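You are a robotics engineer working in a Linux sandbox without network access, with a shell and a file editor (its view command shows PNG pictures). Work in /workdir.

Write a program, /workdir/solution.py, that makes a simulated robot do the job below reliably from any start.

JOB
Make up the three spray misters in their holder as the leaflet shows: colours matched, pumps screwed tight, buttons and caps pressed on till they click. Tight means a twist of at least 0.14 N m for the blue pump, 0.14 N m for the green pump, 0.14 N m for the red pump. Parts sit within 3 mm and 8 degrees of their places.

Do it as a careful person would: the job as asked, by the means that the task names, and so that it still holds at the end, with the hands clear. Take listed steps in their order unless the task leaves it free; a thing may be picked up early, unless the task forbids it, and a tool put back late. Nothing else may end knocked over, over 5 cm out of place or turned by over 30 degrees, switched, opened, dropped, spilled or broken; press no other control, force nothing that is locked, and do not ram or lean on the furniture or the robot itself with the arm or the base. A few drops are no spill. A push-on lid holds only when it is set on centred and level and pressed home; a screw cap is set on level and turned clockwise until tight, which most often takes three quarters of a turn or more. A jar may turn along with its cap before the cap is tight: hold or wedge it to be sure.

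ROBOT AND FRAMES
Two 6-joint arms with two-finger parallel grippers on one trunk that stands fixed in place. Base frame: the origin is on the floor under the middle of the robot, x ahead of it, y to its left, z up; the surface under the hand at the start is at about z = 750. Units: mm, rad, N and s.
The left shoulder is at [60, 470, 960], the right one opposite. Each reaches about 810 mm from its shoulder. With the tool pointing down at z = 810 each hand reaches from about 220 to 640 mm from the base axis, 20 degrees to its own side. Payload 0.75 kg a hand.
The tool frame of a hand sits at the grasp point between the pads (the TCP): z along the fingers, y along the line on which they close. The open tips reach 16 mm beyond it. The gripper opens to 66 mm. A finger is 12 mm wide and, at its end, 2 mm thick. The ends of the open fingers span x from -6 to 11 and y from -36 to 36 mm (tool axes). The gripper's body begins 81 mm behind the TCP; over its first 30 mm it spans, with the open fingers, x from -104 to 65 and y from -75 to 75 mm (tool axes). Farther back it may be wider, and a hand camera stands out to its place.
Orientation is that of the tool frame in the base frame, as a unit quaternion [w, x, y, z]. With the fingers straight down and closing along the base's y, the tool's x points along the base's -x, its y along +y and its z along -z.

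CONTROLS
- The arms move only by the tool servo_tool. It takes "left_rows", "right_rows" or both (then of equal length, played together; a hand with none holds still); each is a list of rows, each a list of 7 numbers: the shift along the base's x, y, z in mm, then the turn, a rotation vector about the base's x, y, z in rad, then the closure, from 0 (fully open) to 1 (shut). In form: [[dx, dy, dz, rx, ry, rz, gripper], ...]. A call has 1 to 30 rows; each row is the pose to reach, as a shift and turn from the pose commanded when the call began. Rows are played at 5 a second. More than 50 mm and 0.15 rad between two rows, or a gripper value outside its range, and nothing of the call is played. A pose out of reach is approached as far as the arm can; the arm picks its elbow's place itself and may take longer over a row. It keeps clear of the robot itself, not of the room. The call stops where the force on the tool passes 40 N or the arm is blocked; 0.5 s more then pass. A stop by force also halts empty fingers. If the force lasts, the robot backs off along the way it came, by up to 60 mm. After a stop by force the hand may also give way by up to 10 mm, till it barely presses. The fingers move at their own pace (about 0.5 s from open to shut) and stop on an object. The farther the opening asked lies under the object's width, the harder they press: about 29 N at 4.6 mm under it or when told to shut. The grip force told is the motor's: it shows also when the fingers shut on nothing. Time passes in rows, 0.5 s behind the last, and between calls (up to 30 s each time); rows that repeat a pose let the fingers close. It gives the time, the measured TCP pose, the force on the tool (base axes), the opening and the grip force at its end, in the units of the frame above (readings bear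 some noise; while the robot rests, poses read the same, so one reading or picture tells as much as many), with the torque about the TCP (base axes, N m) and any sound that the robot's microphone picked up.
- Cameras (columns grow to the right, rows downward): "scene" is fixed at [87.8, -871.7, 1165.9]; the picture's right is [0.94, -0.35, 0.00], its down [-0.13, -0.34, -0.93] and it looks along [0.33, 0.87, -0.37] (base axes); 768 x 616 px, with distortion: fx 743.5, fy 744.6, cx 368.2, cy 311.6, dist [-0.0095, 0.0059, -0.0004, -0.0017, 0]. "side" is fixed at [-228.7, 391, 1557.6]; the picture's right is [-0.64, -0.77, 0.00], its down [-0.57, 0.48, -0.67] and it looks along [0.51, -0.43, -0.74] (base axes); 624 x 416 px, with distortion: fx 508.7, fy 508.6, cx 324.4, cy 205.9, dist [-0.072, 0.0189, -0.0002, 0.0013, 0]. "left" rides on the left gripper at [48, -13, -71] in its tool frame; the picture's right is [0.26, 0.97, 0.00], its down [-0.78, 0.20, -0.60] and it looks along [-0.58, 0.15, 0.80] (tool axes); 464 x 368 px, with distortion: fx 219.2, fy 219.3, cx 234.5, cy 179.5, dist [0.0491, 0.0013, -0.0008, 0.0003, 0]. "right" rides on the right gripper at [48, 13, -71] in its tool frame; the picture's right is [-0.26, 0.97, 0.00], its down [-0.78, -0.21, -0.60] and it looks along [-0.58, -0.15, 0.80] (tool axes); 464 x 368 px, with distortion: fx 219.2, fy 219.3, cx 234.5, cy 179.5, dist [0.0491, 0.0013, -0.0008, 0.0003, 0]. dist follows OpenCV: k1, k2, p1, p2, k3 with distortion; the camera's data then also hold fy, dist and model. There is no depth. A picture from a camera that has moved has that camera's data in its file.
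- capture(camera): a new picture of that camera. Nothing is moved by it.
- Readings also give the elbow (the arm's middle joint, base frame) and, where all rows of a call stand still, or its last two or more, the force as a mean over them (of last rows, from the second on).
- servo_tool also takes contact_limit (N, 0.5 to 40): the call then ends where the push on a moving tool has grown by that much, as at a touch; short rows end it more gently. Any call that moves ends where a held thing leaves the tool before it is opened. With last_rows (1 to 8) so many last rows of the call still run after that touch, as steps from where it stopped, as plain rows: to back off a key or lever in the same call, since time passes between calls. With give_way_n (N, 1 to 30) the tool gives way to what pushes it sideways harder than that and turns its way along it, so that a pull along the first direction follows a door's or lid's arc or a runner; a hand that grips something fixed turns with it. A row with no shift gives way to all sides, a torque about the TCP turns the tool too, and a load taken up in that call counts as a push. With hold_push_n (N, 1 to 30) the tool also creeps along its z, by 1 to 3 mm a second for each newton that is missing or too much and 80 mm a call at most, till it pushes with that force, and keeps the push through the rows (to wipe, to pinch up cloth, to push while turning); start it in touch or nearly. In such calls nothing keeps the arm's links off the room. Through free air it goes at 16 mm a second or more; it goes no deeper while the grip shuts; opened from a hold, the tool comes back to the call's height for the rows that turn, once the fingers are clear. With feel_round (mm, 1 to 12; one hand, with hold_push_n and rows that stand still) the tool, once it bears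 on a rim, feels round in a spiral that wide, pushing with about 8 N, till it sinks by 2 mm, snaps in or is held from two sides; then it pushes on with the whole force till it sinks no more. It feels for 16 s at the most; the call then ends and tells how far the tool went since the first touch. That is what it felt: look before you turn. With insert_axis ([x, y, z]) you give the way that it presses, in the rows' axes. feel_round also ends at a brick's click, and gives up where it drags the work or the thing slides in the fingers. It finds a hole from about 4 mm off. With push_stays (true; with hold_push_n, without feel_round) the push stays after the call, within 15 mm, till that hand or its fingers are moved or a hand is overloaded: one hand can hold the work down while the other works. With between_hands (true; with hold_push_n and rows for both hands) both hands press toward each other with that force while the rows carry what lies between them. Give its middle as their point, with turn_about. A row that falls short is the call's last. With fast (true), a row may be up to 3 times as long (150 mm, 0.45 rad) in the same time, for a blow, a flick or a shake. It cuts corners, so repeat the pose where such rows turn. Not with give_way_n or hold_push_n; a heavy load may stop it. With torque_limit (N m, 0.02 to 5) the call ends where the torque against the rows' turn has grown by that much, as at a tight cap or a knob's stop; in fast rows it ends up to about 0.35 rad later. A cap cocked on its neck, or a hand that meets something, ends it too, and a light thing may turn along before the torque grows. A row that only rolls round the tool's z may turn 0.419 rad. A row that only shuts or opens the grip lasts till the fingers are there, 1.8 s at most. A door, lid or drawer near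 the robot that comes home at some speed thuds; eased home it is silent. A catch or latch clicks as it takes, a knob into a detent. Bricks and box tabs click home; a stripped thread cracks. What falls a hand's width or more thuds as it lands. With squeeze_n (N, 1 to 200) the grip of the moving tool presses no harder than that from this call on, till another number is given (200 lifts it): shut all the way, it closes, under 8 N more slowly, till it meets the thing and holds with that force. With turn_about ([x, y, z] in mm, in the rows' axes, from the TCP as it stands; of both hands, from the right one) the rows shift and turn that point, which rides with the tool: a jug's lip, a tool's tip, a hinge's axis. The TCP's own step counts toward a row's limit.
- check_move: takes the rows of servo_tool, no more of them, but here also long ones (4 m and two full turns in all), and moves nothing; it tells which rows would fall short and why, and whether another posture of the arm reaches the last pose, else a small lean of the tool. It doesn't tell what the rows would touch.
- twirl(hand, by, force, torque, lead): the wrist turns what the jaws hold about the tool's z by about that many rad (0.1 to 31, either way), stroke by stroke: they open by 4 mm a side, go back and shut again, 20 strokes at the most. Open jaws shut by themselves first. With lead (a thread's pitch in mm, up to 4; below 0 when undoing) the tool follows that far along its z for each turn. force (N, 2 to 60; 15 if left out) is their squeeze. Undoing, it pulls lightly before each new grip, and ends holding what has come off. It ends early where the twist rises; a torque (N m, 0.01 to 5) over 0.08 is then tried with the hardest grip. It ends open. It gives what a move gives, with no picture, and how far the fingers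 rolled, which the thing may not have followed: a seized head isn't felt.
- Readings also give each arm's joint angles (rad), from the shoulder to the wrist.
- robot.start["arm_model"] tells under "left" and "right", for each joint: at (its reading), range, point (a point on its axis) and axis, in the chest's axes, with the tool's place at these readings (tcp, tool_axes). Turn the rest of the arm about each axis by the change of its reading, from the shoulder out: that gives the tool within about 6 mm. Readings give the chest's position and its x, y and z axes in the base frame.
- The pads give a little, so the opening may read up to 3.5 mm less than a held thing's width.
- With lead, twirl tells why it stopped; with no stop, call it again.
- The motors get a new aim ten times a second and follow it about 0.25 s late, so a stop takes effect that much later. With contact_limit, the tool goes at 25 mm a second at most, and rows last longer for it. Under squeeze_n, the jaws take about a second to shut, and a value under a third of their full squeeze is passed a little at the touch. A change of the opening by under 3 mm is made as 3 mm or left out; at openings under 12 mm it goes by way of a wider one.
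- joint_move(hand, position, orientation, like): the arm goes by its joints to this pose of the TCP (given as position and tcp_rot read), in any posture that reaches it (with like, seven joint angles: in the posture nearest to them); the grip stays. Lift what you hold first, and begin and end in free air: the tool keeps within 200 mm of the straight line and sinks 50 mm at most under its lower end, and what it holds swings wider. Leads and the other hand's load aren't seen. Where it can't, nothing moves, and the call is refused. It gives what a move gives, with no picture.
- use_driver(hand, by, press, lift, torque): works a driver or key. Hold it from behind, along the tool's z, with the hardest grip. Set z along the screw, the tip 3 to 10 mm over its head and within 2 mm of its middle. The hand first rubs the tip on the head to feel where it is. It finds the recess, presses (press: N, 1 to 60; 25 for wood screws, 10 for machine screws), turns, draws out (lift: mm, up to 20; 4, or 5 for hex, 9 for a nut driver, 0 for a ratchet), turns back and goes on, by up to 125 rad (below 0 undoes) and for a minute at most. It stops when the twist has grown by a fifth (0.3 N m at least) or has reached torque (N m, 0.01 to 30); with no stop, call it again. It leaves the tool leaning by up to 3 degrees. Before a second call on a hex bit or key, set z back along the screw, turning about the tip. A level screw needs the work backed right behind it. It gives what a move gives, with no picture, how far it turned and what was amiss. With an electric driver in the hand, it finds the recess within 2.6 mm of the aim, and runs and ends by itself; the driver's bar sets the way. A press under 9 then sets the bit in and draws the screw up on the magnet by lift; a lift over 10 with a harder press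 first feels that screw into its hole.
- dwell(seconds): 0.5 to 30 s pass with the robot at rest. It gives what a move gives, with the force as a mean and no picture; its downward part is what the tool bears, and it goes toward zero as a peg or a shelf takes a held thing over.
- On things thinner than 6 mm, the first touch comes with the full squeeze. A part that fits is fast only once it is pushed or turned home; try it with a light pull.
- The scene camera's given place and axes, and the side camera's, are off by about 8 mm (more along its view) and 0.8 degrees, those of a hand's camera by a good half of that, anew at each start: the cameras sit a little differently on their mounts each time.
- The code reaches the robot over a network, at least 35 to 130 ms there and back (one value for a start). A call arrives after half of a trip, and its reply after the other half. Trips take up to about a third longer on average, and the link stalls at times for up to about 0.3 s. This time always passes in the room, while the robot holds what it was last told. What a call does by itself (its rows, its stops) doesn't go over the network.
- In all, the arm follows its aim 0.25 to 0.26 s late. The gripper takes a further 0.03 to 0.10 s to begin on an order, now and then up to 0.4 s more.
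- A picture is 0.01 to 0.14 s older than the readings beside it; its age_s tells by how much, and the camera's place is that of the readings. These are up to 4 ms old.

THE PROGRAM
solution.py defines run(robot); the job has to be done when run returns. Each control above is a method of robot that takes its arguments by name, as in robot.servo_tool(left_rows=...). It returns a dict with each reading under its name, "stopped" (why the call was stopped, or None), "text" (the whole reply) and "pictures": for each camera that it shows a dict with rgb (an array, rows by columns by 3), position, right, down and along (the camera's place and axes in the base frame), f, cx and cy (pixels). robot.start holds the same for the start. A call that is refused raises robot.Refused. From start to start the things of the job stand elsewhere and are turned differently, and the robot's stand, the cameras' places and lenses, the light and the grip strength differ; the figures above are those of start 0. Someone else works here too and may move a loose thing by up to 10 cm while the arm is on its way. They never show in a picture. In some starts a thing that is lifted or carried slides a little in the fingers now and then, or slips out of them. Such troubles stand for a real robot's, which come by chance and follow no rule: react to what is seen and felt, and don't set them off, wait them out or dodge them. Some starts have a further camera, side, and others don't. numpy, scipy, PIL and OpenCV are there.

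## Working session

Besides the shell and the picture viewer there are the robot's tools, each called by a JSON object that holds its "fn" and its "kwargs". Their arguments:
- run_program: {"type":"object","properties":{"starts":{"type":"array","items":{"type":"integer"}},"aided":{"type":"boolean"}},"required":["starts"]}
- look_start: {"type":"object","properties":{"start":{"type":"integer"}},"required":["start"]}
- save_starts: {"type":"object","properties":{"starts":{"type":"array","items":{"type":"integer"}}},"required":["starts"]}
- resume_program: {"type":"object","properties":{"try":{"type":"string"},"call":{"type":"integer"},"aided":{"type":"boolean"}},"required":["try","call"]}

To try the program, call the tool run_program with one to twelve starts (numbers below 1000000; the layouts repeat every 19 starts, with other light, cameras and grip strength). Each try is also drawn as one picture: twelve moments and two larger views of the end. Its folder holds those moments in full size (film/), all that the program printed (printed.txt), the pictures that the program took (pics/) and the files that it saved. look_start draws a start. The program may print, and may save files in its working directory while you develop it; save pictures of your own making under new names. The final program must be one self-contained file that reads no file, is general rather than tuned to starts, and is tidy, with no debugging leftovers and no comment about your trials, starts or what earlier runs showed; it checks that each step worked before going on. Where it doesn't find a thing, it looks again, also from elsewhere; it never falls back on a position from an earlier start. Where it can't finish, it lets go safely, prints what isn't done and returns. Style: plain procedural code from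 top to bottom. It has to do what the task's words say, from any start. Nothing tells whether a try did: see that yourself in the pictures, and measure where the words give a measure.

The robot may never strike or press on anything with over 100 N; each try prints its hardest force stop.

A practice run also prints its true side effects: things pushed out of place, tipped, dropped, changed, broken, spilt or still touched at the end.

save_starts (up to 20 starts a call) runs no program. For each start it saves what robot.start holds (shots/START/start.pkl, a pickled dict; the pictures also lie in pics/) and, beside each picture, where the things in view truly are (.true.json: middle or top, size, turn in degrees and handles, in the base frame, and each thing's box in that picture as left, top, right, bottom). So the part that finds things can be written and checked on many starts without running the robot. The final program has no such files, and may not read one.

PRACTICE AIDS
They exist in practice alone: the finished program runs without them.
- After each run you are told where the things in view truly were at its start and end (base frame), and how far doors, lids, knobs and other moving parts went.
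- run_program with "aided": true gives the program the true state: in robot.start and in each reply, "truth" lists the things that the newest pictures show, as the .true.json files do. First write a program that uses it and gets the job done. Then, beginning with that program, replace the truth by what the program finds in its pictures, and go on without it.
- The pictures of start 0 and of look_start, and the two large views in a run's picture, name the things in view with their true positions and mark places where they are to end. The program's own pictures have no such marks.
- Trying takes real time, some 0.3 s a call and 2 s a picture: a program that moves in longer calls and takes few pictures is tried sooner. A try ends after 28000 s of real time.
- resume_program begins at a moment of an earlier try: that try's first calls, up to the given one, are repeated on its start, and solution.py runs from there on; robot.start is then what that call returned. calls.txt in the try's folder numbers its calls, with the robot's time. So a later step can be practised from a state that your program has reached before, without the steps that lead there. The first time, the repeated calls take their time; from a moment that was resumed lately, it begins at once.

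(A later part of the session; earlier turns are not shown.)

```bash
cd /workdir; cat src/e_move.py src/g_ops.py
```

```text
# ---------------------------------------------------------------- moving the arms

SAFE_HEIGHT = 945.


def solve_joints(hand, T, q, model=true_chain):
    for _ in range(25):
        now, J = model(hand, q)
        change = np.linalg.solve(J[:, :6].T @ J[:, :6] + 1e-6 * np.eye(6), J[:, :6].T @ between(now, T))
        q = q + change * min(1, .4 / max(np.abs(change).max(), 1e-9))
        if np.abs(change).max() < 2e-5:
            return q
    return None


def joints_for(hand, T, margin=.1):
    """The readings at which the tool truly has pose T, or None where that is out of reach or near a joint's end."""
    def bearings(tool):
        arm = heading(apply(tool, WRIST) - hand.shoulder)
        return np.array([arm, wrapped(heading(tool[:3, 1]) - np.pi / 2 - arm)])

    q = np.array([0, .6, 1.2, 0, 1.2, 0])
    q[[0, 5]] = hand.at[[0, 5]] + np.sign(hand.axes[[0, 5], 2]) * (bearings(T) - bearings(hand.tool))
    q = solve_joints(hand, T, q) if np.linalg.norm(apply(T, WRIST) - hand.shoulder) < hand.span + 25 else None
    if q is None or (q < hand.range[:, 0] + margin * np.array([1, 1, 1.1, 1, 1, 1])).any() \
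            or (q > hand.range[:, 1] - margin * np.array([1, .4, 1, 1, 1, 1])).any():
        return None
    return q


def within_reach(hand, T):
    """T, drawn level toward the shoulder as far as needed."""
    inward = unit((hand.shoulder - apply(T, WRIST)) * [1, 1, 0])
    for distance in np.arange(0, 400, 6.):
        near = nudged(T, np.r_[distance * inward, 0, 0, 0])
        if joints_for(hand, near) is not None:
            return near
    return place_of(hand)


def listen(world, reply):
    world.clicks += bool(re.search(r'heard:.*(snap|click)', reply['text']))
    return reply


def after_call(world, reply):
    world.reply = listen(world, reply)
    for hand in world.hands:
        take_readings(world, hand, reply)
    return reply


def play_of(hand, q):
    """How far friction lets each joint stay behind its command."""
    return np.array([.003, 2.7e-5 * abs(chain(hand, q)[1][2, 1]), .003, .002, .003, .002])


def check_hold(world, hand):
    part = hand.held
    if part is not None and hand.gap < GRIP_WIDTH[part.kind] - 7:
        hand.held = None
        lose_track(world, part, 'it has left the fingers', place_of(hand) @ part.T)


def lose_track(world, part, why, last=None):
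    world.hint = (place_of(part) if last is None else last)[:3, 3]
    forget(world, part)
    raise Setback(why)


def line(A, B, shift=25., turn=.2):
    step = between(A, B)
    count = int(max(np.linalg.norm(step[:3]) / shift, np.linalg.norm(step[3:]) / turn)) + 1
    return [nudged(A, step * k / count) for k in range(1, count + 1)]


def bent(hand, T):
    """The command T, drawn in where it would stretch the arm."""
    arm = apply(T, WRIST) - hand.shoulder
    share = np.sqrt(max(hand.span ** 2 - arm[2] ** 2, 0)) / np.hypot(*arm[:2])
    return nudged(T, np.r_[arm[:2] * min(0, share - 1), 0, 0, 0, 0])


def send(world, hand, poses, **options):
    """Commands these poses, one a row, with more rows where two lie far apart."""
    hand.parked = False
    poses = [bent(hand, T) for T in poses]
    poses = [T for A, B in zip([hand.sent] + poses, poses) for T in line(A, B, 48., .145)]
    for first in range(0, len(poses), 30):
        batch = poses[first:first + 30]
        rows = np.round([[*between(hand.sent, T), hand.closure] for T in batch], 5).tolist()
        reply = after_call(world, world.robot.servo_tool(**{hand.name + '_rows': rows}, **options))
        short = 'out of reach' in reply['text']
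        hand.sent = chain(hand, hand.q)[0] if reply['stopped'] or short else batch[-1]
        if short and not reply['stopped']:
            position, orientation, like = (reply[f'{hand.name}_{key}'] for key in ('position', 'tcp_rot', 'joint angles'))
            after_call(world, world.robot.joint_move(hand=hand.name, position=position, orientation=orientation, like=like))
        check_hold(world, hand)
        if reply['stopped'] or short:
            raise Setback(reply['stopped'] or 'the arm has fallen short')


def lag_of(hand):
    aim = solve_joints(hand, hand.sent, hand.q, chain)
    return np.zeros(6) if aim is None else aim - hand.q


def follow(world, hand, path):
    """Runs through joint readings, each joint commanded beyond its aim by the lag it has when it moves that way."""
    before, last, lag, way = hand.q, hand.q, lag_of(hand), np.zeros(6)
    poses = []
    for q in path:
        moves = np.abs(q - last) > 1e-3
        way, last = np.where(moves, np.sign(q - last), way), np.where(moves, q, last)
        lag = np.where(moves, hand.sag + way * play_of(hand, q), lag)
        poses.append(chain(hand, np.clip(q + lag, hand.range[:, 0] + .01, hand.range[:, 1] - .005))[0])
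    send(world, hand, poses + poses[-1:])
    lag, play = lag_of(hand), play_of(hand, hand.q)
    hand.sag += .6 * np.where(np.abs(hand.q - before) > .02, np.clip(lag - way * play - hand.sag, -.015, .015), 0)
    hand.way = way[0] or hand.way


def paced(hand, corners, speed):
    """Rows along straight lines in joint space, starting and ending gently."""
    corners = np.array([hand.q, *corners])
    fine = np.vstack([np.linspace(a, b, 3 + int(np.abs(b - a).max() / .08))[:-1] for a, b in zip(corners, corners[1:])] + [corners[-1]])
    poses = [chain(hand, q)[0] for q in fine]
    steps = np.array([between(a, b) for a, b in zip(poses, poses[1:])])
    along = np.r_[0, np.cumsum(np.maximum(np.linalg.norm(steps[:, :3], axis=1) / speed, np.linalg.norm(steps[:, 3:], axis=1) / .11))]
    marks = [0.]
    while marks[-1] < along[-1] - 1e-9:
        marks.append(min(along[-1], marks[-1] + min(1, .4 + .5 * marks[-1], .25 + .45 * (along[-1] - marks[-1]))))
    return np.transpose([np.interp(marks[1:] or [0.], along, joint) for joint in fine.T])


def joints_along(hand, poses):
    return [joints_for(hand, T if joints_for(hand, T, .05) is not None else within_reach(hand, T), .05) for T in poses]


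def move(world, hand, T, speed=20.):
    """Goes straight to T."""
    corners = [q for q in joints_along(hand, line(place_of(hand), T)) if q is not None]
    follow(world, hand, paced(hand, corners, speed))


def limited(v, most):
    return v * min(1, most / max(np.linalg.norm(v), 1e-9))


def step(world, hand, miss, rise, turn, lever):
    """One short shift up or down that also works off a level miss. While the lifting joints keep their way, they obey closely."""
    outward = apply(place_of(hand), PAD) - hand.shoulder
    across = unit(np.cross(hand.axes[0], outward))
    miss, turn = limited(miss * [1, 1, 0], 15), limited(turn, .08)
    aside = miss @ across
    along = miss - aside * across
    shift = along * (.45 if np.linalg.norm(along) < 1 else .75) + rise * UP - np.cross(turn, lever)
    if abs(aside) > .35:
        slack = 0 if np.sign(aside) == hand.way else .003 * np.hypot(*outward[:2])
        hand.way = np.sign(aside)
        shift += (.8 * aside + hand.way * slack) * across
    send(world, hand, [nudged(hand.sent, np.r_[shift, turn])] * 2)


def haul(world, hand, A, B):
    """Goes from A to B against a steady drag: the command keeps its lead and adds to it. At the end the lead is let off."""
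    way = between(A, B)
    length = np.linalg.norm(way[:3])
    for _ in range(16):
        gone_by = between(A, place_of(hand))[:3]
        done, force = gone_by @ way[:3] / length, np.linalg.norm(hand.force)
        ahead = min(length, done + (10 if force < 18 else 5))
        aim = joints_for(hand, raised(nudged(A, way * ahead / length), np.clip(gone_by[2], -4, 7) + 3 * (hand.force[2] > 8)), 0.)
        D('   haul', round(done, 1), between(A, place_of(hand)) * [1, 1, 1, 57, 57, 57], hand.force, between(chain(hand, hand.q)[0], hand.sent)[:3])
        if done > length - 5 or aim is None or force > 28:
            break
        send(world, hand, [chain(hand, aim + lag_of(hand))[0]] * 2)
    send(world, hand, line(hand.sent, chain(hand, hand.q + hand.sag)[0], 12.))


def travel(world, hand, T):
    """Goes to T over the top of everything on the table, once the other hand is out of the way."""
    for other in world.hands:
        if other is not hand and not other.parked:
            park(world, other)
    fly(world, hand, T)


def fly(world, hand, T):
    here, hand.rub = place_of(hand), 9.
    hang = 16. if hand.held is None else here[2, 3] - place_of(hand.held)[2, 3]
    height = (SAFE_HEIGHT if hang < 60 else SAFE_HEIGHT - 45) + hang
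    high_here, high_there = (raised(A, max(0, height - A[2, 3])) for A in (here, T))
    poses = line(here, high_here) + [high_there] + line(high_there, T)
    follow(world, hand, paced(hand, [q for q in joints_along(hand, poses) if q is not None], 36.))


def park(world, hand):
    fly(world, hand, hand_pose([280, hand.shoulder[1] * .95, 1030], 0.))
    hand.parked = True


def set_fingers(world, hand, gap, squeeze=200.):
    hand.closure = float(np.clip(1 - gap / OPEN, 0, 1))
    send(world, hand, [hand.sent] * (3 if squeeze == 200 else 7), squeeze_n=squeeze)


# ---------------------------------------------------------------- choosing the hand's poses

GRIP_HEIGHT = dict(bottle=110., ring=8.6, tube=112., pump=10.5, button=12.5, cap=20.)
GRIP_WIDTH = dict(bottle=24., ring=35., tube=23., pump=29.4, button=13.6, cap=23.)
# The height of a part's foot in its bottle's frame, or a bottle's in the holder's.
SEAT = dict(bottle=12., ring=94., tube=7.5, pump=105.5, button=136., cap=124.5)
# Heights over the seat: where the part begins to go in, down to which it is led, and above which a stop is a miss.
ENTRY = dict(bottle=22., ring=26., tube=113., pump=17., button=7., cap=27.)
REST = dict(bottle=0., ring=1., tube=7.5, pump=4., button=1., cap=1.5)
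STUCK = dict(bottle=9., ring=12., tube=24., pump=11., button=4., cap=5.5)
# Where a part is aimed in one try after another: along the camera's way, which pictures tell worst, and across it.
ASIDES = [(0., 0.), (0., 0.), (.9, 0.), (-.9, 0.), (0., .8), (0., -.8), (1.7, 0.), (-1.7, 0.)]
ANY_TURN, HALF_TURNS = np.radians(np.arange(0, 360, 15)), np.array([0, np.pi])


def gripper_points(gap):
    def box(x, y, z):
        return np.mgrid[x[0]:x[1]:complex(0, 2 + abs(x[1] - x[0]) // 12), y[0]:y[1]:complex(0, 2 + abs(y[1] - y[0]) // 12), z:z:1j].reshape(3, -1).T

    points = [box((-24, 24), (-75, 75), -81), box((35, 66), (-32, 32), -72), box((35, 66), (-32, 32), -92),
              box((-104, -50), (-24, 24), -88), box((-28, 28), (-30, 30), -135)]
    for side in -1, 1:
        for k in np.linspace(0, 1, 7):
            points.append(box((-2 - 22 * k, 8 + 16 * k), (side * gap / 2, side * (gap / 2 + 3 + 32 * k)), 16 - 68 * k))
    return np.vstack(points)


def clearance(world, points, but):
    """How near these points come to any known thing but those named."""
    least = 50.
    for thing in world.things:
        at = place_of(thing)
        if all(thing is not b for b in but) and root_of(thing).kind != 'hand' and np.linalg.norm(at[:2, 3] - points[0, :2]) < 350:
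            p = apply(inv(at), points)
            for size, z0, z1 in solids(thing.kind):
                aside = np.hypot(p[:, 0], p[:, 1]) - size if np.isscalar(size) else (np.abs(p[:, :2]) - size).max(1)
                least = min(least, np.maximum(aside, p[:, 2] - z1).min())
    return least


def swivel_of(hand, T):
    return wrapped(heading(T[:3, 1]) - np.pi / 2 - heading(T[:3, 3] - hand.shoulder))


def usable(world, hand, poses, lift, gap, but, margin=.18):
    """The indices of the poses that the hand reaches, also that far above, without meeting anything; the easiest first."""
    points = gripper_points(gap)
    room = [clearance(world, apply(T, points), but) for T in poses]
    for k in np.argsort([abs(swivel_of(hand, T)) + max(0, 14 - r) / 6 for T, r in zip(poses, room)]):
        if room[k] > 20 * margin and all(joints_for(hand, raised(poses[k], height), margin) is not None for height in (lift, 0)):
            yield k


def grip_point(thing):
    return apply(place_of(thing), GRIP_HEIGHT[thing.kind] * UP)


def grip_pose(part, azimuth, tilt):
    """A pump is taken on the axis that the wrist rolls about."""
    return hand_pose(grip_point(part), azimuth, tilt) @ pose([2.5 * (part.kind == 'pump'), 0, 0])


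def seat_of(world, kind, colour):
    """What a part sits on, and its pose there."""
    if kind == 'bottle':
        return world.holder, pose([POCKET_X[colour], POCKET_Y, SEAT[kind]])
    return world.fitted['bottle', colour], pose(SEAT[kind] * UP)


def seat_place(world, kind, colour):
    parent, local = seat_of(world, kind, colour)
    return place_of(parent) @ local


def stack_on(world, parent):
    return [] if parent is None or parent is world.holder else [parent] + [t for t in world.things if t.parent is parent]


def hover_of(kind):
    return ENTRY[kind] + (14. if kind == 'tube' else 24.)


def lift_of(part):
    return 105. if part.kind == 'tube' else 45.


def turn_at_seat(world, hand, kind, colour, grasp, margin=.18):
    """The turn on its seat with which a part, lying so in the hand, is best put there; None where there is none."""
    turns = HALF_TURNS if kind == 'bottle' else ANY_TURN
    poses = [seat_place(world, kind, colour) @ pose(R=rot(turn * UP)) @ inv(grasp) for turn in turns]
    but = stack_on(world, seat_of(world, kind, colour)[0])
    return next((turns[k] for k in usable(world, hand, poses, hover_of(kind) - 8, GRIP_WIDTH[kind] + 16, but, margin)), None)


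def plan_grip(world, part, colour, tilts):
    """The hand, azimuth and least tilt with which a part can be taken and put on the seat of this colour, or None."""
    for tilt in np.radians(tilts):
        for hand in sorted(world.hands, key=lambda h: np.linalg.norm(grip_point(part) - h.shoulder)):
            reach = max(np.linalg.norm((p - hand.shoulder)[:2]) for p in (grip_point(part), seat_place(world, part.kind, colour)[:3, 3]))
            if reach > 610 + 220 * np.sin(tilt):
                continue
            azimuths = ANY_TURN + heading(grip_point(part) - hand.shoulder)
            poses = [grip_pose(part, azimuth, tilt) for azimuth in azimuths]
            for k in usable(world, hand, poses, lift_of(part), GRIP_WIDTH[part.kind] + 20, [part] + stack_on(world, part.parent)):
                if turn_at_seat(world, hand, part.kind, colour, inv(poses[k]) @ place_of(part)) is not None:
                    return hand, azimuths[k], tilt
                if part.kind != 'bottle':
                    break
    return None


# ---------------------------------------------------------------- picking and placing

def lower(world, hand, goal, point, until=0., looks=(), watch=(), longest=6., push=8.):
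    """Steps down till this point of the hand is that high over its place in the pose goal(), looking at the given heights.

    It ends early at a click or where something bears the hand up with that push, and gives the height reached.
    The watched things have to stay in their places.
    """
    def height():
        return (apply(place_of(hand), point) - apply(goal(), point))[2]

    looks, behind, clicks = list(looks), 0., world.clicks
    for count in range(60):
        if looks and height() < looks[0]:
            looks = [mark for mark in looks if mark < height() - 1]
            look(world, hand)
            if gone(watch):
                raise Setback('it has been moved')
        here, left = place_of(hand), height() - until
        if left < .6 or world.clicks > clicks:
            break
        drop, turn = min(left, np.clip(.3 * left, 1.8, longest)), between(here, goal())[3:]
        turn = turn * (left > 10 and count % 2 and np.linalg.norm(turn) > .013)
        miss = apply(goal(), point) - apply(here, point)
        step(world, hand, miss, -drop, turn, here[:3, :3] @ point)
        went = left + until - height()
        behind = max(0, behind + .85 * drop - max(went, 0))
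        trace(world, hand, miss, drop, went, behind)
        if went > .7 * drop:
            hand.rub = (hand.rub + hand.force[2]) / 2
        if behind > 12 + push or hand.force[2] > push + max(0, hand.rub - 3) and went < .5 * drop:
            break
    return height()


def lift(world, hand, height):
    """Goes straight up, in steps that keep the held part on its line. It ends early at a click."""
    start, point, clicks = place_of(hand), (hand.held.T[:3, 3] + PAD) / 2, world.clicks
    move(world, hand, raised(start, 4), 3.)
    for count in range(30):
        here = place_of(hand)
        miss, turn = apply(raised(start, height), point) - apply(here, point), between(here, start)[3:]
        if miss[2] < 3 or world.clicks > clicks:
            break
        step(world, hand, miss, min(miss[2], 5 + 3 * count, 14), turn * (count % 2 and np.linalg.norm(turn) > .013), here[:3, :3] @ point)


def take_in_hand(world, hand, part):
    """The closed fingers have centred the part and lined it up; the rest of its pose in the hand is as last seen."""
    part.home = part.parent, part.T
    T = inv(place_of(hand)) @ place_of(part)
    axis, grip = T[:3, 2], apply(T, GRIP_HEIGHT[part.kind] * UP)
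    R = rot(np.cross(axis, unit(axis * [1, 0, 1]))) @ T[:3, :3]
    reset(world, part, pose(grip * [1, 0, 1] - R[:, 2] * GRIP_HEIGHT[part.kind], R), [1., .5, .8, .01, .02, .05], hand)
    hand.held, part.hits, part.misses = part, 0, 0


def pick(world, hand, part, azimuth, tilt):
    def goal():
        return grip_pose(part, azimuth, tilt)

    if part.parent is None:
        loosen(world, part, SLID_ON_TOP * [1, 1, 0, 0, 0, .5])
    part.hits, world.hint = 0, place_of(part)[:3, 3]
    view_from(world, hand, raised(goal(), 45))
    if not seen(part):
        move(world, hand, raised(goal(), 30))
        look(world, hand)
    if not part.hits:
        lose_track(world, part, 'it is not where it was')
    hand.closure = max(0., 1 - (GRIP_WIDTH[part.kind] + 20) / OPEN)
    if lower(world, hand, goal, PAD, looks=[26, 6], watch=[part], longest=8.) > 4:
        raise Setback('something is in the way of the hand')
    set_fingers(world, hand, 0, 9. if part.kind == 'tube' else 200.)
    D('gap', hand.gap)
    if abs(hand.gap - GRIP_WIDTH[part.kind] + 1.5) > 4.5:
        set_fingers(world, hand, GRIP_WIDTH[part.kind] + 20)
        lose_track(world, part, 'the fingers have missed it')
    guided = part.kind == 'tube' or part.parent is not None
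    take_in_hand(world, hand, part)
    if guided:
        lift(world, hand, lift_of(part))
    else:
        look(world, hand)
        move(world, hand, raised(place_of(hand), 25), 8.)
    look(world, hand)


def let_go(world, hand, parent, T, spread):
    part, hand.held = hand.held, None
    reset(world, part, T, spread, parent)
    set_fingers(world, hand, GRIP_WIDTH[part.kind] + 16)
    move(world, hand, raised(place_of(hand), 35), 12.)
    look(world, hand)


def put(world, hand, colour):
    """Leads the held part onto the seat of this colour, presses it home if it is a button or a cap, and lets go.

    Where that fails the part goes back, to be gripped anew.
    """
    part, kind = hand.held, hand.held.kind
    parent, local = seat_of(world, kind, colour)
    turn = next((t for margin in (.15, .06) if (t := turn_at_seat(world, hand, kind, colour, part.T, margin)) is not None), None)
    if turn is None:
        put_back(world, hand)
        raise Setback('its seat is out of reach with this grip')
    local = local @ pose(R=rot(turn * UP))

    def goal():
        T = place_of(parent) @ local @ inv(part.T)
        return nudged(T, np.r_[aside @ [np.cross(T[:3, 1], UP), T[:3, 1]] * [1, 1, 0], 0, 0, 0])

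    def miss():
        return np.hypot(*(goal() @ part.T - place_of(part))[:2, 3])

    aside, entry, clicks, snaps = np.zeros(2), ENTRY[kind], world.clicks, kind in ('button', 'cap')
    if parent is not world.holder:
        loosen(world, parent, [.3, .3, 0, .003, .003, .01])
    view = view_from(world, hand, raised(goal(), hover_of(kind)))
    stand = [world.holder] + stack_on(world, parent)
    if not any(map(seen, stand)) and any(thing.support is not None for thing in stand):
        find_holder(world, view)
        raise Setback('the holder has been moved')
    for aside in np.array(ASIDES):
        if part.misses > 2 or joints_for(hand, raised(goal(), entry), 0.) is None:
            break
        height = lower(world, hand, goal, part.T[:3, 3], entry + 1, [entry + 14, entry + 5], stand)
        if height < entry + 3 and miss() < (6 if kind == 'tube' else 3):
            D('GATE', nm(part), round(height, 1), gate(world, hand, goal, parent))
            height = lower(world, hand, goal, part.T[:3, 3], REST[kind], [entry + 2] + [14.] * (kind == 'cap'), longest=8. if kind == 'tube' else 3.)
        D('LOWERED', nm(part), round(height, 1), hand.force, aside, round(hand.rub, 1), round(miss(), 1))
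        if snaps and height < STUCK[kind] and miss() < 3 and world.clicks == clicks:
            height = lower(world, hand, goal, part.T[:3, 3], -8., longest=2., push=26.)
            D('PRESSED', round(height, 1), hand.force)
        if world.clicks == clicks if snaps else height > STUCK[kind]:
            ease(world, hand)
            if world.clicks == clicks:
                lift(world, hand, entry + 15 - height)
            if world.clicks == clicks or not snaps:
                loosen(world, part, SLID_IN_HAND / 4)
                look(world, hand)
                continue
            lower(world, hand, goal, part.T[:3, 3], 0.)
        part.clicked = snaps
        ease(world, hand)
        let_go(world, hand, parent, raised(local, 5. * (kind == 'pump')), [.5, .5, 2.5, .02, .02, .03])
        return
    put_back(world, hand)
    raise Setback('it does not go onto its seat')


def ease(world, hand):
    """Takes the push off, so that the hand does not plunge when it opens."""
    for _ in range(8):
        if hand.force[2] > 5:
            step(world, hand, np.zeros(3), min(hand.force[2] / 2.5, 6), np.zeros(3), PAD)


def put_back(world, hand):
    part = hand.held
    parent, T = part.home

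    def goal():
        return place_of(parent) @ T @ inv(part.T)

    view_from(world, hand, raised(goal(), lift_of(part)))
    lower(world, hand, goal, part.T[:3, 3], .5)
    let_go(world, hand, parent, T, [2., 2., 1., .01, .01, .05])


# ---------------------------------------------------------------- screwing

STROKE, THREAD_PITCH = 3.8, 3.
# The twist that is aimed at and the least that counts, both with room for the wrist's friction over the 0.14 N m asked for.
TWIST, LEAST_TWIST = .25, .21


def twist_of(world, hand):
    return world.reply[hand.name + '_ft_torque'][2]


def roll(world, hand, angle, rests=0, **options):
    """Rolls the tool clockwise about its own axis, following the thread down."""
    turns = np.linspace(0, angle, int(angle / .1) + 2)[1:]
    poses = [hand.sent @ pose([0, 0, turn * THREAD_PITCH / (2 * np.pi)], rot(turn * UP)) for turn in turns]
    send(world, hand, poses + poses[-1:] * rests, **options)


def stroke(world, hand):
    """Turns what the fingers hold by a stroke or till it resists. Gives the twist that it has then borne twice at rest."""
    lead = between(chain(hand, hand.q)[0], hand.sent)
    try:
        for _ in range(3):
            if twist_of(world, hand) < .15:
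                roll(world, hand, STROKE / 3, torque_limit=.18)
        if twist_of(world, hand) < .15:
            return 0.
    except Setback as stop:
        if 'torque' not in str(stop):
            raise
        send(world, hand, [nudged(hand.sent, lead * [1, 1, 1, 1, 1, 0])] * 3)
    twists = [0., 0.]
    while len(twists) < 14 and sorted(twists)[-2] < TWIST:
        roll(world, hand, .035, 2)
        twists.append(twist_of(world, hand))
    D('TWISTS', np.array(twists[2:]) * 100)
    return sorted(twists)[-2]


def screw_tight(world, pump):
    """Turns the pump, centred anew for each stroke, till it is down on its seat and bears the twist."""
    def effort(hand):
        return max(np.linalg.norm((grip_point(pump) - hand.shoulder)[:2]), 500 + 10 * hand.parked)

    def goal():
        return grip_pose(pump, heading(grip_point(pump) - hand.shoulder) + STROKE / 2, 0.)

    for hand in sorted(world.hands, key=effort):
        if joints_for(hand, raised(goal(), 10.)) is not None:
            break
    else:
        raise Setback('no hand reaches it upright')
    stand, borne = [world.holder] + stack_on(world, pump.parent), 0.
    for _ in range(9):
        view = view_from(world, hand, raised(goal(), 26))
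        D('SCREW', hand.name, borne, pump.support, pump.T[:3, 3], true_of('pump', grip_point(pump)), holder_place(world) * [1, 1, 57.3])
        if gone(stand):
            find_holder(world, view)
            raise Setback('the holder has been moved')
        if borne >= LEAST_TWIST and seen(pump) and pump.T[2, 3] < SEAT['pump'] + 2:
            return
        hand.closure = 1 - 46 / OPEN
        if lower(world, hand, goal, PAD, looks=[16, 6], watch=stand) > 4:
            raise Setback('something is in the way of the hand')
        set_fingers(world, hand, 0)
        borne = stroke(world, hand) if abs(hand.gap - GRIP_WIDTH['pump']) < 4.5 else 0.
        set_fingers(world, hand, 46)
        loosen(world, pump, [0, 0, 1.5, 0, 0, 0])
    raise Setback('it does not get tight')
```

```bash
cd /workdir; cat src/c_vis.py src/d_look.py
```

```text
# ---------------------------------------------------------------- outlines
# An outline has a row for each edge point: place, tangent, way to the duller side, picture channel, weight.

def segment(a, b, out, channel, step=4., weight=1., trim=1.5):
    along = unit(b - a)
    n = max(2, round(np.linalg.norm(b - a) / step))
    return np.c_[np.linspace(a + along * trim, b - along * trim, n), np.tile([*along, *out, channel, weight], (n, 1))]


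def rectangle(middle, size, sign, channel, step=4.):
    corners = middle + np.array([(-1, -1, 0), (1, -1, 0), (1, 1, 0), (-1, 1, 0)]) * [size[0] / 2, size[1] / 2, 0]
    return [segment(a, b, sign * np.cross(unit(b - a), UP), channel, step, trim=2.5)
            for a, b in zip(corners, np.roll(corners, -1, 0))]


def arc(radius, z, angles, sign, channel, weight=1.):
    out = np.c_[np.cos(angles), np.sin(angles), 0 * angles]
    return np.c_[radius * out + z * UP, np.cross(UP, out), sign * out, np.tile([channel, weight], (len(out), 1))]


def round_about(eye, radius, count):
    """Angles round the z axis, which of them face the eye, and the two at which a drum is grazed."""
    half = np.arccos(min(1, radius / max(np.hypot(*eye[:2]), 1e-6)))
    angles = (np.arange(count) + .5) / count * 2 * np.pi - np.pi
    return heading(eye) + angles, np.abs(angles) < half, heading(eye) + np.array([-half, half] if half > .3 else [])


def drum_outline(eye, drum, channel, count=24, foot=1., top=1., sides=1., flare=0.):
    radius, z0, z1, chamfer = drum
    angles, near, grazed = round_about(eye, radius, count)
    rim = near != (eye[2] > z1)
    steep = np.cos(angles) * eye[0] + np.sin(angles) * eye[1] - radius + eye[2] - z1 > 0
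    edges = [arc(radius, z1 - chamfer, angles[rim & steep], 1, channel, top), arc(radius - chamfer, z1, angles[rim & ~steep], 1, channel, top),
             arc(radius + flare, z0, angles[near != (eye[2] < z0)], 1, channel, foot)]
    for angle in grazed if z1 - z0 > 4 else []:
        out = np.array([np.cos(angle), np.sin(angle), 0])
        edges.append(segment((radius + flare) * out + z0 * UP, radius * out + (z1 - chamfer) * UP, out, channel, 3., sides))
    return edges


def holder_outline(eye):
    top, edges = HOLDER_SIZE[2], []
    for colour, x in POCKET_X.items():
        edges += rectangle([x, POCKET_Y, top], POCKET_SIZE, -1, GREY) + rectangle([x, LABEL_Y, top + .5], LABEL_SIZE, 1, colour)
    return edges + [e for e in rectangle((top - .5) * UP, HOLDER_SIZE, -1, GREY, 6.) if (e[0, :3] - eye) @ e[0, 6:9] < 0]


def sleeve_outline(eye, colour):
    half, edges = np.array([*BOTTLE_HALF, 0]), [np.zeros((0, 11))]
    for corner in (1, 1, 0), (-1, 1, 0), (-1, -1, 0), (1, -1, 0):
        middle = (half - BOTTLE_CORNER) * corner
        for angle in round_about(eye - middle, BOTTLE_CORNER, 1)[2]:
            out = np.array([np.cos(angle), np.sin(angle), 0])
            if min((out * corner)[:2]) > 0:
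                foot = middle + BOTTLE_CORNER * out
                edges.append(segment(foot + SLEEVE[0] * UP, foot + SLEEVE[1] * UP, out, colour, 6., trim=5.))
    for out in np.vstack([np.eye(3)[:2], -np.eye(3)[:2]]):
        face, along = out * half, np.cross(UP, out) * (half - BOTTLE_CORNER)
        if (eye - face) @ out > 8:
            edges += [segment(face - along + z * UP, face + along + z * UP, way * UP, colour, 3., trim=0.)
                      for z, way in zip(SLEEVE, (-1, 1))]
    return edges


def outline(kind, colour, eye, lifted=False):
    """The edges of a thing as seen from this point of its own frame. Off its dark tray, a white part may be the duller side."""
    drums, white = DRUMS.get(kind), EITHER if lifted else GREY
    if kind == 'holder':
        edges = holder_outline(eye)
    elif kind == 'bottle':
        edges = drum_outline(eye, drums[0], GREY, foot=0, top=.3, sides=0) + (sleeve_outline(eye, colour) if colour in COLOURS else [])
    elif kind == 'ring':
        angles, near, _ = round_about(eye, BORE[kind], 24)
        edges = drum_outline(eye, drums[0], colour, 32) \
            + [arc(BORE[kind], drums[0][2], angles[near], -1, colour), arc(BORE[kind], 2.4, angles[~near], -1, colour)]
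    elif kind == 'tube':
        edges = drum_outline(eye, drums[0], white, foot=0, top=0, sides=.3 * lifted) + drum_outline(eye, drums[1], white, foot=0, top=0, sides=.5) \
            + [arc(drums[2][0], drums[2][2], round_about(eye, 0, 24)[0], 1, white if eye[2] > 300 else EITHER, .5)]
    elif kind == 'pump':
        edges = drum_outline(eye, drums[0], colour, 32) + drum_outline(eye, drums[1], colour, foot=0) \
            + drum_outline(eye, drums[2], white, 8, foot=0, top=.5, sides=1.)
    elif kind == 'cap':
        angles, near, _ = round_about(eye, drums[0][0], 24)
        edges = drum_outline(eye, drums[0], white, foot=1. if lifted else .3, sides=1. if lifted else .5, flare=.7) \
            + [arc(drums[0][0], drums[0][2], angles[near], 1, GREY, .7)]
    else:
        edges = drum_outline(eye, drums[0], white)
    if kind in ('bottle', 'tube'):
        edges.append(arc(BORE[kind], drums[-1][2], round_about(eye, 0, 24)[0], -1, GREY))
    edges = np.vstack(edges)
    return edges[edges[:, 10] > 0]


def solids(kind):
    """What a thing hides, as (radius or half sizes, foot, top)."""
    if kind == 'holder':
        return [((HOLDER_SIZE[0] / 2, HOLDER_SIZE[1] / 2), 0., HOLDER_SIZE[2])]
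    if kind == 'rack':
        return [((85., 12.), 0., 95.)]
    if kind == 'bottle':
        return [(BOTTLE_HALF, 0., 86.), (12., 86., 120.)]
    return [(radius - chamfer / 2, foot, top - chamfer / 2) for radius, foot, top, chamfer in DRUMS[kind]]


def hidden(solid, eye, points, grow):
    size, z0, z1 = solid
    ray = points - eye
    ray[np.abs(ray) < 1e-9] = 1e-9
    slabs = [(2, z0, z1)] + ([] if np.isscalar(size) else [(k, -size[k], size[k]) for k in (0, 1)])
    spans = [np.sort([(low - grow - eye[k]) / ray[:, k], (high + grow - eye[k]) / ray[:, k]], 0) for k, low, high in slabs]
    if np.isscalar(size):
        a, b = ray[:, 0] ** 2 + ray[:, 1] ** 2, ray[:, :2] @ eye[:2]
        root = np.sqrt(np.maximum(b * b - a * (eye[:2] @ eye[:2] - (size + grow) ** 2), 0))
        spans.append([(-b - root) / a, (-b + root) / a])
    enter, leave = np.max(spans, 0)[0], np.min(spans, 0)[1]
    return (enter < leave) & (leave > 0) & (enter < 1)


# ---------------------------------------------------------------- pictures

# A bright side spills over its edge by so many pixels.
GLARE = .14


def pixels(lens, points):
    depth = np.maximum(points[..., 2], 1.)
    x, y = np.clip(points[..., 0] / depth, -2, 2), np.clip(points[..., 1] / depth, -2, 2)
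    k1, k2, p1, p2, k3 = map(float, lens['dist'])
    r2 = x * x + y * y
    scale = 1 + r2 * (k1 + r2 * (k2 + r2 * k3))
    return np.stack([lens['f'] * (x * scale + 2 * p1 * x * y + p2 * (r2 + 2 * x * x)) + lens['cx'],
                     lens['fy'] * (y * scale + p1 * (r2 + 2 * y * y) + 2 * p2 * x * y) + lens['cy']], -1)


def sample(image, at):
    at = at.astype(np.float32)
    return cv2.remap(image, at[..., 0], at[..., 1], cv2.INTER_LINEAR, borderMode=cv2.BORDER_REPLICATE)


def channels(rgb):
    """Redness, greenness, blueness and brightness, with the brightest surfaces taken as white."""
    image = rgb.astype(np.float32)
    spots = cv2.blur(image, (5, 5))[::4, ::4].reshape(-1, 3)
    image *= 200 / np.maximum(np.median(spots[spots.min(1) >= np.percentile(spots.min(1), 90)], 0), 1)
    grey = image.mean(2, keepdims=True)
    return cv2.GaussianBlur(np.concatenate([1.5 * (image - grey), grey], 2), (0, 0), .7)


def blind_spots(hand):
    """The picture's border and what the fingers cover."""
    mask = np.ones(hand.lens['rgb'].shape[:2], np.uint8)
    mask[1:-1, 1:-1] = 0
    face = np.vstack([np.linspace(TIP_A + EDGE_A * 60, TIP_A, 8), np.linspace(TIP_B, TIP_B + EDGE_B * 90, 10)]) + [0, hand.gap / 2, 0]
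    for side in -1, 1:
        at = pixels(hand.lens, apply(inv(hand.mount), face * [1, side, 1]))
        far = at[0] + unit(at[0] - at[1]) * 400
        cv2.fillPoly(mask, [np.vstack([at, [at[-1, 0], 900], [far[0], 900], far]).round().astype(np.int32)], 1)
    return cv2.dilate(mask, np.ones((7, 7), np.uint8)).astype(np.float32)


def take_picture(world, hand):
    rgb = listen(world, world.robot.capture(camera=hand.name))['pictures'][hand.name]['rgb']
    return Record(hand=hand, rgb=rgb, image=channels(rgb), blind=blind_spots(hand))


def camera_of(hand):
    return place_of(hand) @ hand.mount


def in_picture(lens, seen, edges):
    """Where the edges fall, their normals there, and how many pixels they move per mm in the camera's axes."""
    points = apply(seen, edges[:, :3])
    at = pixels(lens, points)
    slope = np.stack([pixels(lens, points + step) - at for step in .01 * np.eye(3)], -1) / .01
    normal = unit(np.einsum('nij,nj->ni', slope, edges[:, 3:6] @ seen[:3, :3].T))[:, ::-1] * [1, -1]
    gain = np.einsum('ni,nij->nj', normal, slope)
    sign = np.sign(np.einsum('nj,nj->n', gain, edges[:, 6:9] @ seen[:3, :3].T))[:, None]
    return at, normal * sign, gain * sign


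def find_edges(image, at, normal, channel, reach):
    """How far along its normal each edge is found, and how clearly."""
    steps = np.arange(-reach - 1.5, reach + 1.51, .5)
    rows = np.arange(len(at))
    line = at[:, None] + normal[:, None] * steps[:, None]
    across = (normal[:, ::-1] * [1, -1])[:, None]
    profile = sum(sample(image, line + across * k)[rows, :, np.minimum(channel, GREY).astype(int)] for k in (-1, 0, 1)) / 3
    fall = (profile[:, :-4] - profile[:, 4:]) / 2
    fall = np.where(channel[:, None] == EITHER, np.abs(fall), fall)
    peak = (fall[:, 1:-1] >= fall[:, :-2]) & (fall[:, 1:-1] > fall[:, 2:])
    score = peak * np.sqrt(np.maximum(fall[:, 1:-1], 0)) * np.exp(-.5 * (steps[3:-3] / reach) ** 2)
    best = score.argmax(1) + 1
    a, b, c = fall[rows, best - 1], fall[rows, best], fall[rows, best + 1]
    found = (score.max(1) > 0) & (b > 2)
    return found * (steps[2:-2][best] + .25 * (a - c) / np.minimum(a - 2 * b + c, -1e-6) - GLARE * (channel != EITHER)), found * b * b / (b * b + 25)


def fit_mount(hand, pictures):
    """Finds where the camera sits on the hand, from the open fingers against the brightest of these pictures."""
    grey = np.percentile([rgb.mean(2) for rgb in pictures], 85, axis=0).astype(np.float32)
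    image = cv2.merge([cv2.GaussianBlur(grey, (0, 0), .8)] * 4)
    edges = []
    for side in -1, 1:
        a, b = (TIP_A + [0, OPEN / 2, 0]) * [1, side, 1], (TIP_B + [0, OPEN / 2, 0]) * [1, side, 1]
        edges += [segment(a, a + 40 * EDGE_A * [1, side, 1], [0, -side, 0], GREY, 2.5, trim=2.), segment(a, b, -UP, GREY, 2.5, trim=2.5),
                  segment(b, b + 62 * EDGE_B * [1, side, 1], [0, side, 0], GREY, 3., trim=3.)]
    edges = np.vstack(edges)
    normal = in_picture(hand.lens, inv(hand.mount), edges)[1]
    shifts = np.mgrid[-9:9.1:.75, -9:9.1:.75, -16:16.1:1.].reshape(3, -1).T
    at = pixels(hand.lens, apply(inv(hand.mount), edges[:, :3]) - shifts[:, None])
    soft = cv2.GaussianBlur(np.log(np.clip(grey, 30, 160)), (0, 0), 2)
    mount = hand.mount @ pose(shifts[(sample(soft, at - normal) - sample(soft, at + normal)).sum(1).argmax()])
    prior = np.diag(1 / np.r_[[4.] * 3, [.005] * 3] ** 2)
    for reach in 5, 4, 3, 2, 2, 2:
        at, normal, gain = in_picture(hand.lens, inv(mount), edges)
        miss, clear = find_edges(image, at, normal, edges[:, 9], reach)
        gain = gain @ mount[:3, :3].T
        J = -np.c_[gain, np.cross(edges[:, :3] - mount[:3, 3], gain)]
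        weight = clear * (at[:, 1] < len(grey) - 5) / (1 + (5 * miss / reach) ** 2) / .5 ** 2
        mount = nudged(mount, np.linalg.solve(J.T * weight @ J + prior, J.T * weight @ miss + prior @ between(mount, hand.mount)))
    hand.mount = mount


# ---------------------------------------------------------------- matching outlines to pictures

ON_TRAY = np.array([30., 30., .7, .004, .004, .2])
SLID_ON_TOP = np.array([3., 3., 0., 0., 0., .04])
SLID_IN_HAND = np.array([2., .3, 3., .02, .08, .06])
EDGE_ERROR = np.diag(np.r_[[.15] * 3, [.004] * 3] ** 2)
GOOD_SUPPORT = .55


def root_of(thing):
    return thing if thing.parent is None else root_of(thing.parent)


def visible_edges(world, view, kind, colour, T, thing=None):
    """The edges of a thing at T that this view can show, and their share of all its edges."""
    camera = camera_of(view.hand)
    eye = camera[:3, 3]
    edges = outline(kind, colour, apply(inv(T), eye), thing is not None and thing.parent is not None)
    points = apply(T, edges[:, :3])
    beside = apply(T, edges[:, :3] + 1.2 * edges[:, 6:9])
    seen = apply(inv(camera), points)
    free = (seen[:, 2] > 20) & (sample(view.blind, pixels(view.hand.lens, seen)[None])[0] == 0)
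    clear = np.ones(len(edges), bool)
    covers = [(kind, colour, T, -.4)] * (kind not in ('bottle', 'ring'))
    for other in world.things if free.any() else []:
        if other is not thing:
            joined = other.kind == 'holder' or thing is not None and root_of(other) is root_of(thing)
            covers.append((other.kind, other.colour, place_of(other), -.4 if joined else 1.))
    for other, shade, at, grow in covers:
        if np.linalg.norm(at[:2, 3] - T[:2, 3]) < 260:
            for solid in solids(other):
                free &= ~hidden(solid, apply(inv(at), eye), apply(inv(at), points), grow)
                if kind == 'pump' and other in ('pump', 'ring') and shade == colour:
                    clear &= (edges[:, 9] != colour) | ~hidden(solid, apply(inv(at), eye), apply(inv(at), 2 * beside - eye), 0.)
    return edges[free & clear], edges[free & clear, 10].sum() / max(edges[clear, 10].sum(), 1.)


def contrast(view, at, normal, edges):
    """How well each of many placings of an outline lies on edges of the picture, from -1 to 1."""
    fall = sample(view.image, at - 1.2 * normal) - sample(view.image, at + 1.2 * normal)
    fall = fall[:, np.arange(len(edges)), np.minimum(edges[:, 9], GREY).astype(int)]
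    fall = np.where(edges[:, 9] == EITHER, np.abs(fall), fall)
    weight = (sample(view.blind, at) == 0) * edges[:, 10]
    return (np.tanh(fall / 16) * weight).sum(1) / np.maximum(weight.sum(1), .7 * edges[:, 10].sum())


def match(view, T, edges, cov):
    """Fits edges to the picture, starting from T with this uncertainty.

    Gives the step found, the information and gradient that the picture holds on it, and the share of edges met.
    """
    lens, camera = view.hand.lens, camera_of(view.hand)
    step, shift, reaches = np.zeros(6), np.zeros(2), None
    while reaches != []:
        now = nudged(T, step)
        at, normal, gain = in_picture(lens, inv(camera) @ now, edges)
        gain = gain @ camera[:3, :3].T
        J = np.c_[gain, np.cross(edges[:, :3] @ now[:3, :3].T, gain)]
        if reaches is None:
            spread = np.sqrt(np.percentile(np.einsum('ni,ij,nj->n', J, cov, J), 90)) + .5
            reaches = [8, 8, 6, 4, 3, 2, 2] if spread > 8 and len(edges) > 100 else [4, 4, 3, 2, 2]
            span = min(round(2 * spread), 30)
            shifts = 1.5 * np.mgrid[-span:span + 1, -span:span + 1].reshape(2, -1).T
            few = slice(None, None, len(edges) // 100 + 1)
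            score = contrast(view, at[few] + shifts[:, None], normal[few], edges[few])
            shift = shifts[(score - .02 * (shifts ** 2).sum(1) / spread ** 2).argmax()]
        reach = reaches.pop(0)
        miss, clear = find_edges(view.image, at + shift, normal, edges[:, 9], reach)
        weight = clear * edges[:, 10] / (1 + (4 * miss / reach) ** 2) / (reach / 4) ** 2
        info, pull = J.T * weight @ J, J.T * weight @ (miss + normal @ shift + J @ step)
        step, shift = cov @ np.linalg.solve(np.eye(6) + info @ cov, pull), np.zeros(2)
    return step, info, pull, np.average((clear > .25) & (np.abs(miss) < .9), weights=edges[:, 10])


def picture_error(thing, ray):
    """A held part looks the same in every picture, so each further one tells less of its distance and lean."""
    if root_of(thing).kind != 'hand':
        return EDGE_ERROR
    depth = np.r_[unit(ray) * 14 / GRIP_WIDTH[thing.kind], 0, 0, 0]
    return EDGE_ERROR + (np.outer(depth, depth) + np.diag([0, 0, 0, 1, 1, 1]) * .012 ** 2) * (1 + thing.hits) ** 2


def observe(world, view, thing):
    """Measures one thing in a picture. Its support is left None where too little of it can be seen."""
    T, F = locate(world, thing)
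    edges, share = visible_edges(world, view, thing.kind, thing.colour, T, thing)
    thing.support, ray = None, T[:3, 3] - camera_of(view.hand)[:3, 3]
    if len(edges) < 12 or share < (.15 if thing.kind == 'holder' else .3) or np.linalg.norm(ray) > 520:
        return
    tool, G = locate(world, view.hand)
    F = F - carried(T[:3, 3] - tool[:3, 3]) @ G
    slide = SLID_IN_HAND if root_of(thing).kind == 'hand' else SLID_ON_TOP * (1 if thing.parent is None else .3)
    cov, slack = F @ world.cov @ F.T, F[:, thing.states] * slide ** 2 @ F[:, thing.states].T
    step, info, pull, thing.support = match(view, T, edges, cov + slack + EDGE_ERROR)
    if thing.support < GOOD_SUPPORT:
        thing.misses += thing.support < .35 and np.linalg.norm(ray) < 400
        return

    def misfit(prior):
        prior = prior + picture_error(thing, ray)
        A = np.eye(6) + info @ prior
        return np.linalg.slogdet(A)[1] - pull @ prior @ np.linalg.solve(A, pull)

    if misfit(cov) > misfit(cov + slack) + 12:
        loosen(world, thing, slide)
        cov, thing.hits = cov + slack, thing.hits * (thing is not view.hand.held)
    gain = world.cov @ F.T @ np.linalg.inv(np.eye(6) + info @ (cov + picture_error(thing, ray)))
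    world.cov = world.cov - gain @ info @ F @ world.cov
    world.cov = (world.cov + world.cov.T) / 2
    correct(world, gain @ pull)
    thing.hits, thing.misses = thing.hits + 1, 0


def find_in_hand(world, view):
    """Tries whether the held part has pivoted or slid between the pads."""
    part, tool = view.hand.held, place_of(view.hand)
    best = (part.support + .12, None)
    for angle in np.radians(np.arange(-30, 31, 3)):
        T = pose(PAD, rot([0, angle, 0])) @ pose(-PAD) @ part.T
        edges, _ = visible_edges(world, view, part.kind, part.colour, tool @ T, part)
        if len(edges) >= 12:
            spread = both(tool[:3, :3]) * SLID_IN_HAND * [1, 1, 1.5, 1, .4, 1]
            step, _, _, support = match(view, tool @ T, edges, spread @ spread.T + EDGE_ERROR)
            best = max(best, (support - .15 * abs(angle), inv(tool) @ nudged(tool @ T, step)), key=lambda fit: fit[0])
    if best[0] > GOOD_SUPPORT and best[1] is not None:
        D('PIVOT', nm(part), part.support, best[0], between(part.T, best[1]) * [1, 1, 1, 57, 57, 57])
        reset(world, part, best[1], SLID_IN_HAND, view.hand)
        part.hits = 0
        observe(world, view, part)


def study(world, view):
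    """Measures all known things in a picture, the most telling first."""
    order = ['holder', 'bottle', 'pump', 'ring', 'tube', 'button', 'cap']
    for thing in sorted((t for t in world.things if t.kind in order), key=lambda t: order.index(t.kind)):
        observe(world, view, thing)
        if thing is view.hand.held and thing.support is not None and thing.support < .7:
            find_in_hand(world, view)
    return view


def look(world, hand):
    return study(world, take_picture(world, hand))


def seen(thing):
    return thing.support is not None and thing.support >= GOOD_SUPPORT


def gone(things):
    """Whether the last picture shows the place of these things without any of them."""
    supports = [t.support for t in things if t.support is not None]
    return bool(supports) and max(supports) < .3


# ---------------------------------------------------------------- finding things

def spots_on_level(view, z):
    """A point of the level z for every other pixel, as far as the table's working part goes."""
    lens, camera = view.hand.lens, camera_of(view.hand)
    v, u = np.nonzero(view.blind[::2, ::2] == 0)
    rays = np.c_[(2 * u - lens['cx']) / lens['f'], (2 * v - lens['cy']) / lens['fy'], np.ones(len(u))] @ camera[:3, :3].T
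    rays = rays[unit(rays)[:, 2] < -.45]
    spots = camera[:3, 3] + rays * (z - camera[2, 3]) / rays[:, 2:]
    return spots[(spots[:, 0] > 150) & (spots[:, 0] < 720) & (np.abs(spots[:, 1]) < 680)]


def round_guesses(view, kind, colour, foot):
    """The likeliest places of an upright round part whose foot is at this height."""
    lens, camera = view.hand.lens, camera_of(view.hand)
    top = DRUMS[kind][-1][2]
    if camera[2, 3] < foot + top + 30:
        return []
    spots = spots_on_level(view, foot + top)[:32000] - top * UP
    edges = outline(kind, colour, np.array([150., 0., 400.]))
    edges = edges[::len(edges) // 30 + 1]
    ahead = unit((camera[:3, 3] - spots) * [1, 1, 0])
    axes = np.stack([ahead, np.cross(UP, ahead), 0 * ahead + UP], 1) @ camera[:3, :3]
    axes, origins = axes.astype(np.float32), apply(inv(camera), spots).astype(np.float32)[:, None]
    at, along, out = [pixels(lens, origins + points.astype(np.float32) @ axes)
                      for points in (edges[:, :3], edges[:, :3] + .5 * edges[:, 3:6], edges[:, :3] + .5 * edges[:, 6:9])]
    normal = unit(along - at)[..., ::-1] * np.float32([1, -1])
    score = contrast(view, at, normal * np.sign((normal * (out - at)).sum(-1, keepdims=True)), edges) if len(spots) else []
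    guesses = []
    while len(guesses) < 5 and len(spots) and score.max() > .35:
        guesses.append(pose(spots[score.argmax()]))
        score[np.linalg.norm(spots - guesses[-1][:3, 3], axis=1) < 20] = 0
    return guesses


def sleeve_guess(world, view, T):
    """The colour and pose of the bottle whose neck was found at T."""
    best = (0., None, T)
    for colour in COLOURS:
        for yaw in np.radians(np.arange(0, 180, 6)):
            turned = T @ pose(R=rot(yaw * UP))
            edges = np.vstack(sleeve_outline(apply(inv(turned), camera_of(view.hand)[:3, 3]), colour))
            at, normal, _ = in_picture(view.hand.lens, inv(camera_of(view.hand)) @ turned, edges)
            score = contrast(view, at[None], normal[None], edges)[0] if len(edges) else 0
            if score > best[0]:
                best = (score, colour, turned)
    return best[1:]


def holder_guesses(view):
    """Two poses of the holder for each patch of colour that has a label's size."""
    grid = np.stack([*np.meshgrid(np.arange(150, 720, 2.), np.arange(-450, 450, 2.)), np.full((450, 285), TABLE + HOLDER_SIZE[2])], -1)
    at = pixels(view.hand.lens, apply(inv(camera_of(view.hand)), grid))
    level = cv2.blur(sample(view.image, at), (3, 3)) * (sample(view.blind, at) == 0)[..., None]
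    guesses = []
    for colour, x in POCKET_X.items():
        for least in 8, 16:
            patches = ((level[..., colour] > least) & (level[..., :3].argmax(2) == colour)).astype(np.uint8)
            patches = cv2.morphologyEx(patches, cv2.MORPH_CLOSE, np.ones((3, 3), np.uint8))
            for contour in cv2.findContours(patches, cv2.RETR_EXTERNAL, cv2.CHAIN_APPROX_SIMPLE)[0]:
                middle, size, angle = cv2.minAreaRect(2. * contour.astype(np.float32))
                if 55 < max(size) < 92 and 12 < min(size) < 32:
                    for yaw in np.radians(angle + 90 * (size[1] > size[0]) + np.array([0, 180])):
                        guesses.append(pose(grid[0, 0] * [1, 1, 0] + [*middle, TABLE], rot(yaw * UP)) @ pose([-x, -LABEL_Y, 0]))
    return guesses


def candidates(world, view, kind, colour):
    """Unknown things of a kind in this view as (support, colour, pose), the clearest first."""
    foot = dict(holder=TABLE, tube=760.5).get(kind, TRAY)
    if kind == 'holder':
        guesses = [(None, T) for T in holder_guesses(view)]
    elif kind == 'bottle':
        guesses = [sleeve_guess(world, view, T) for T in round_guesses(view, kind, None, foot)]
        guesses = [(c, T) for c, T in guesses if c is not None and colour in (c, None)]
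    else:
        guesses = [(colour, T) for T in round_guesses(view, kind, colour, foot)]
    found = []
    for colour, T in guesses:
        edges, share = visible_edges(world, view, kind, colour, T)
        if share > (.4 if kind in ('holder', 'bottle') else .6):
            spread = [6, 6, 12, .04, .04, .06] if kind == 'holder' else [2, 2, 6, .03, .03, .08]
            step, _, _, support = match(view, T, edges, np.diag(np.square(spread)))
            if support > GOOD_SUPPORT + .1:
                found.append((support, colour, nudged(T, step * [0, 0, 0, 0, 0, 1])))
    return sorted(found, key=lambda f: -f[0])
```

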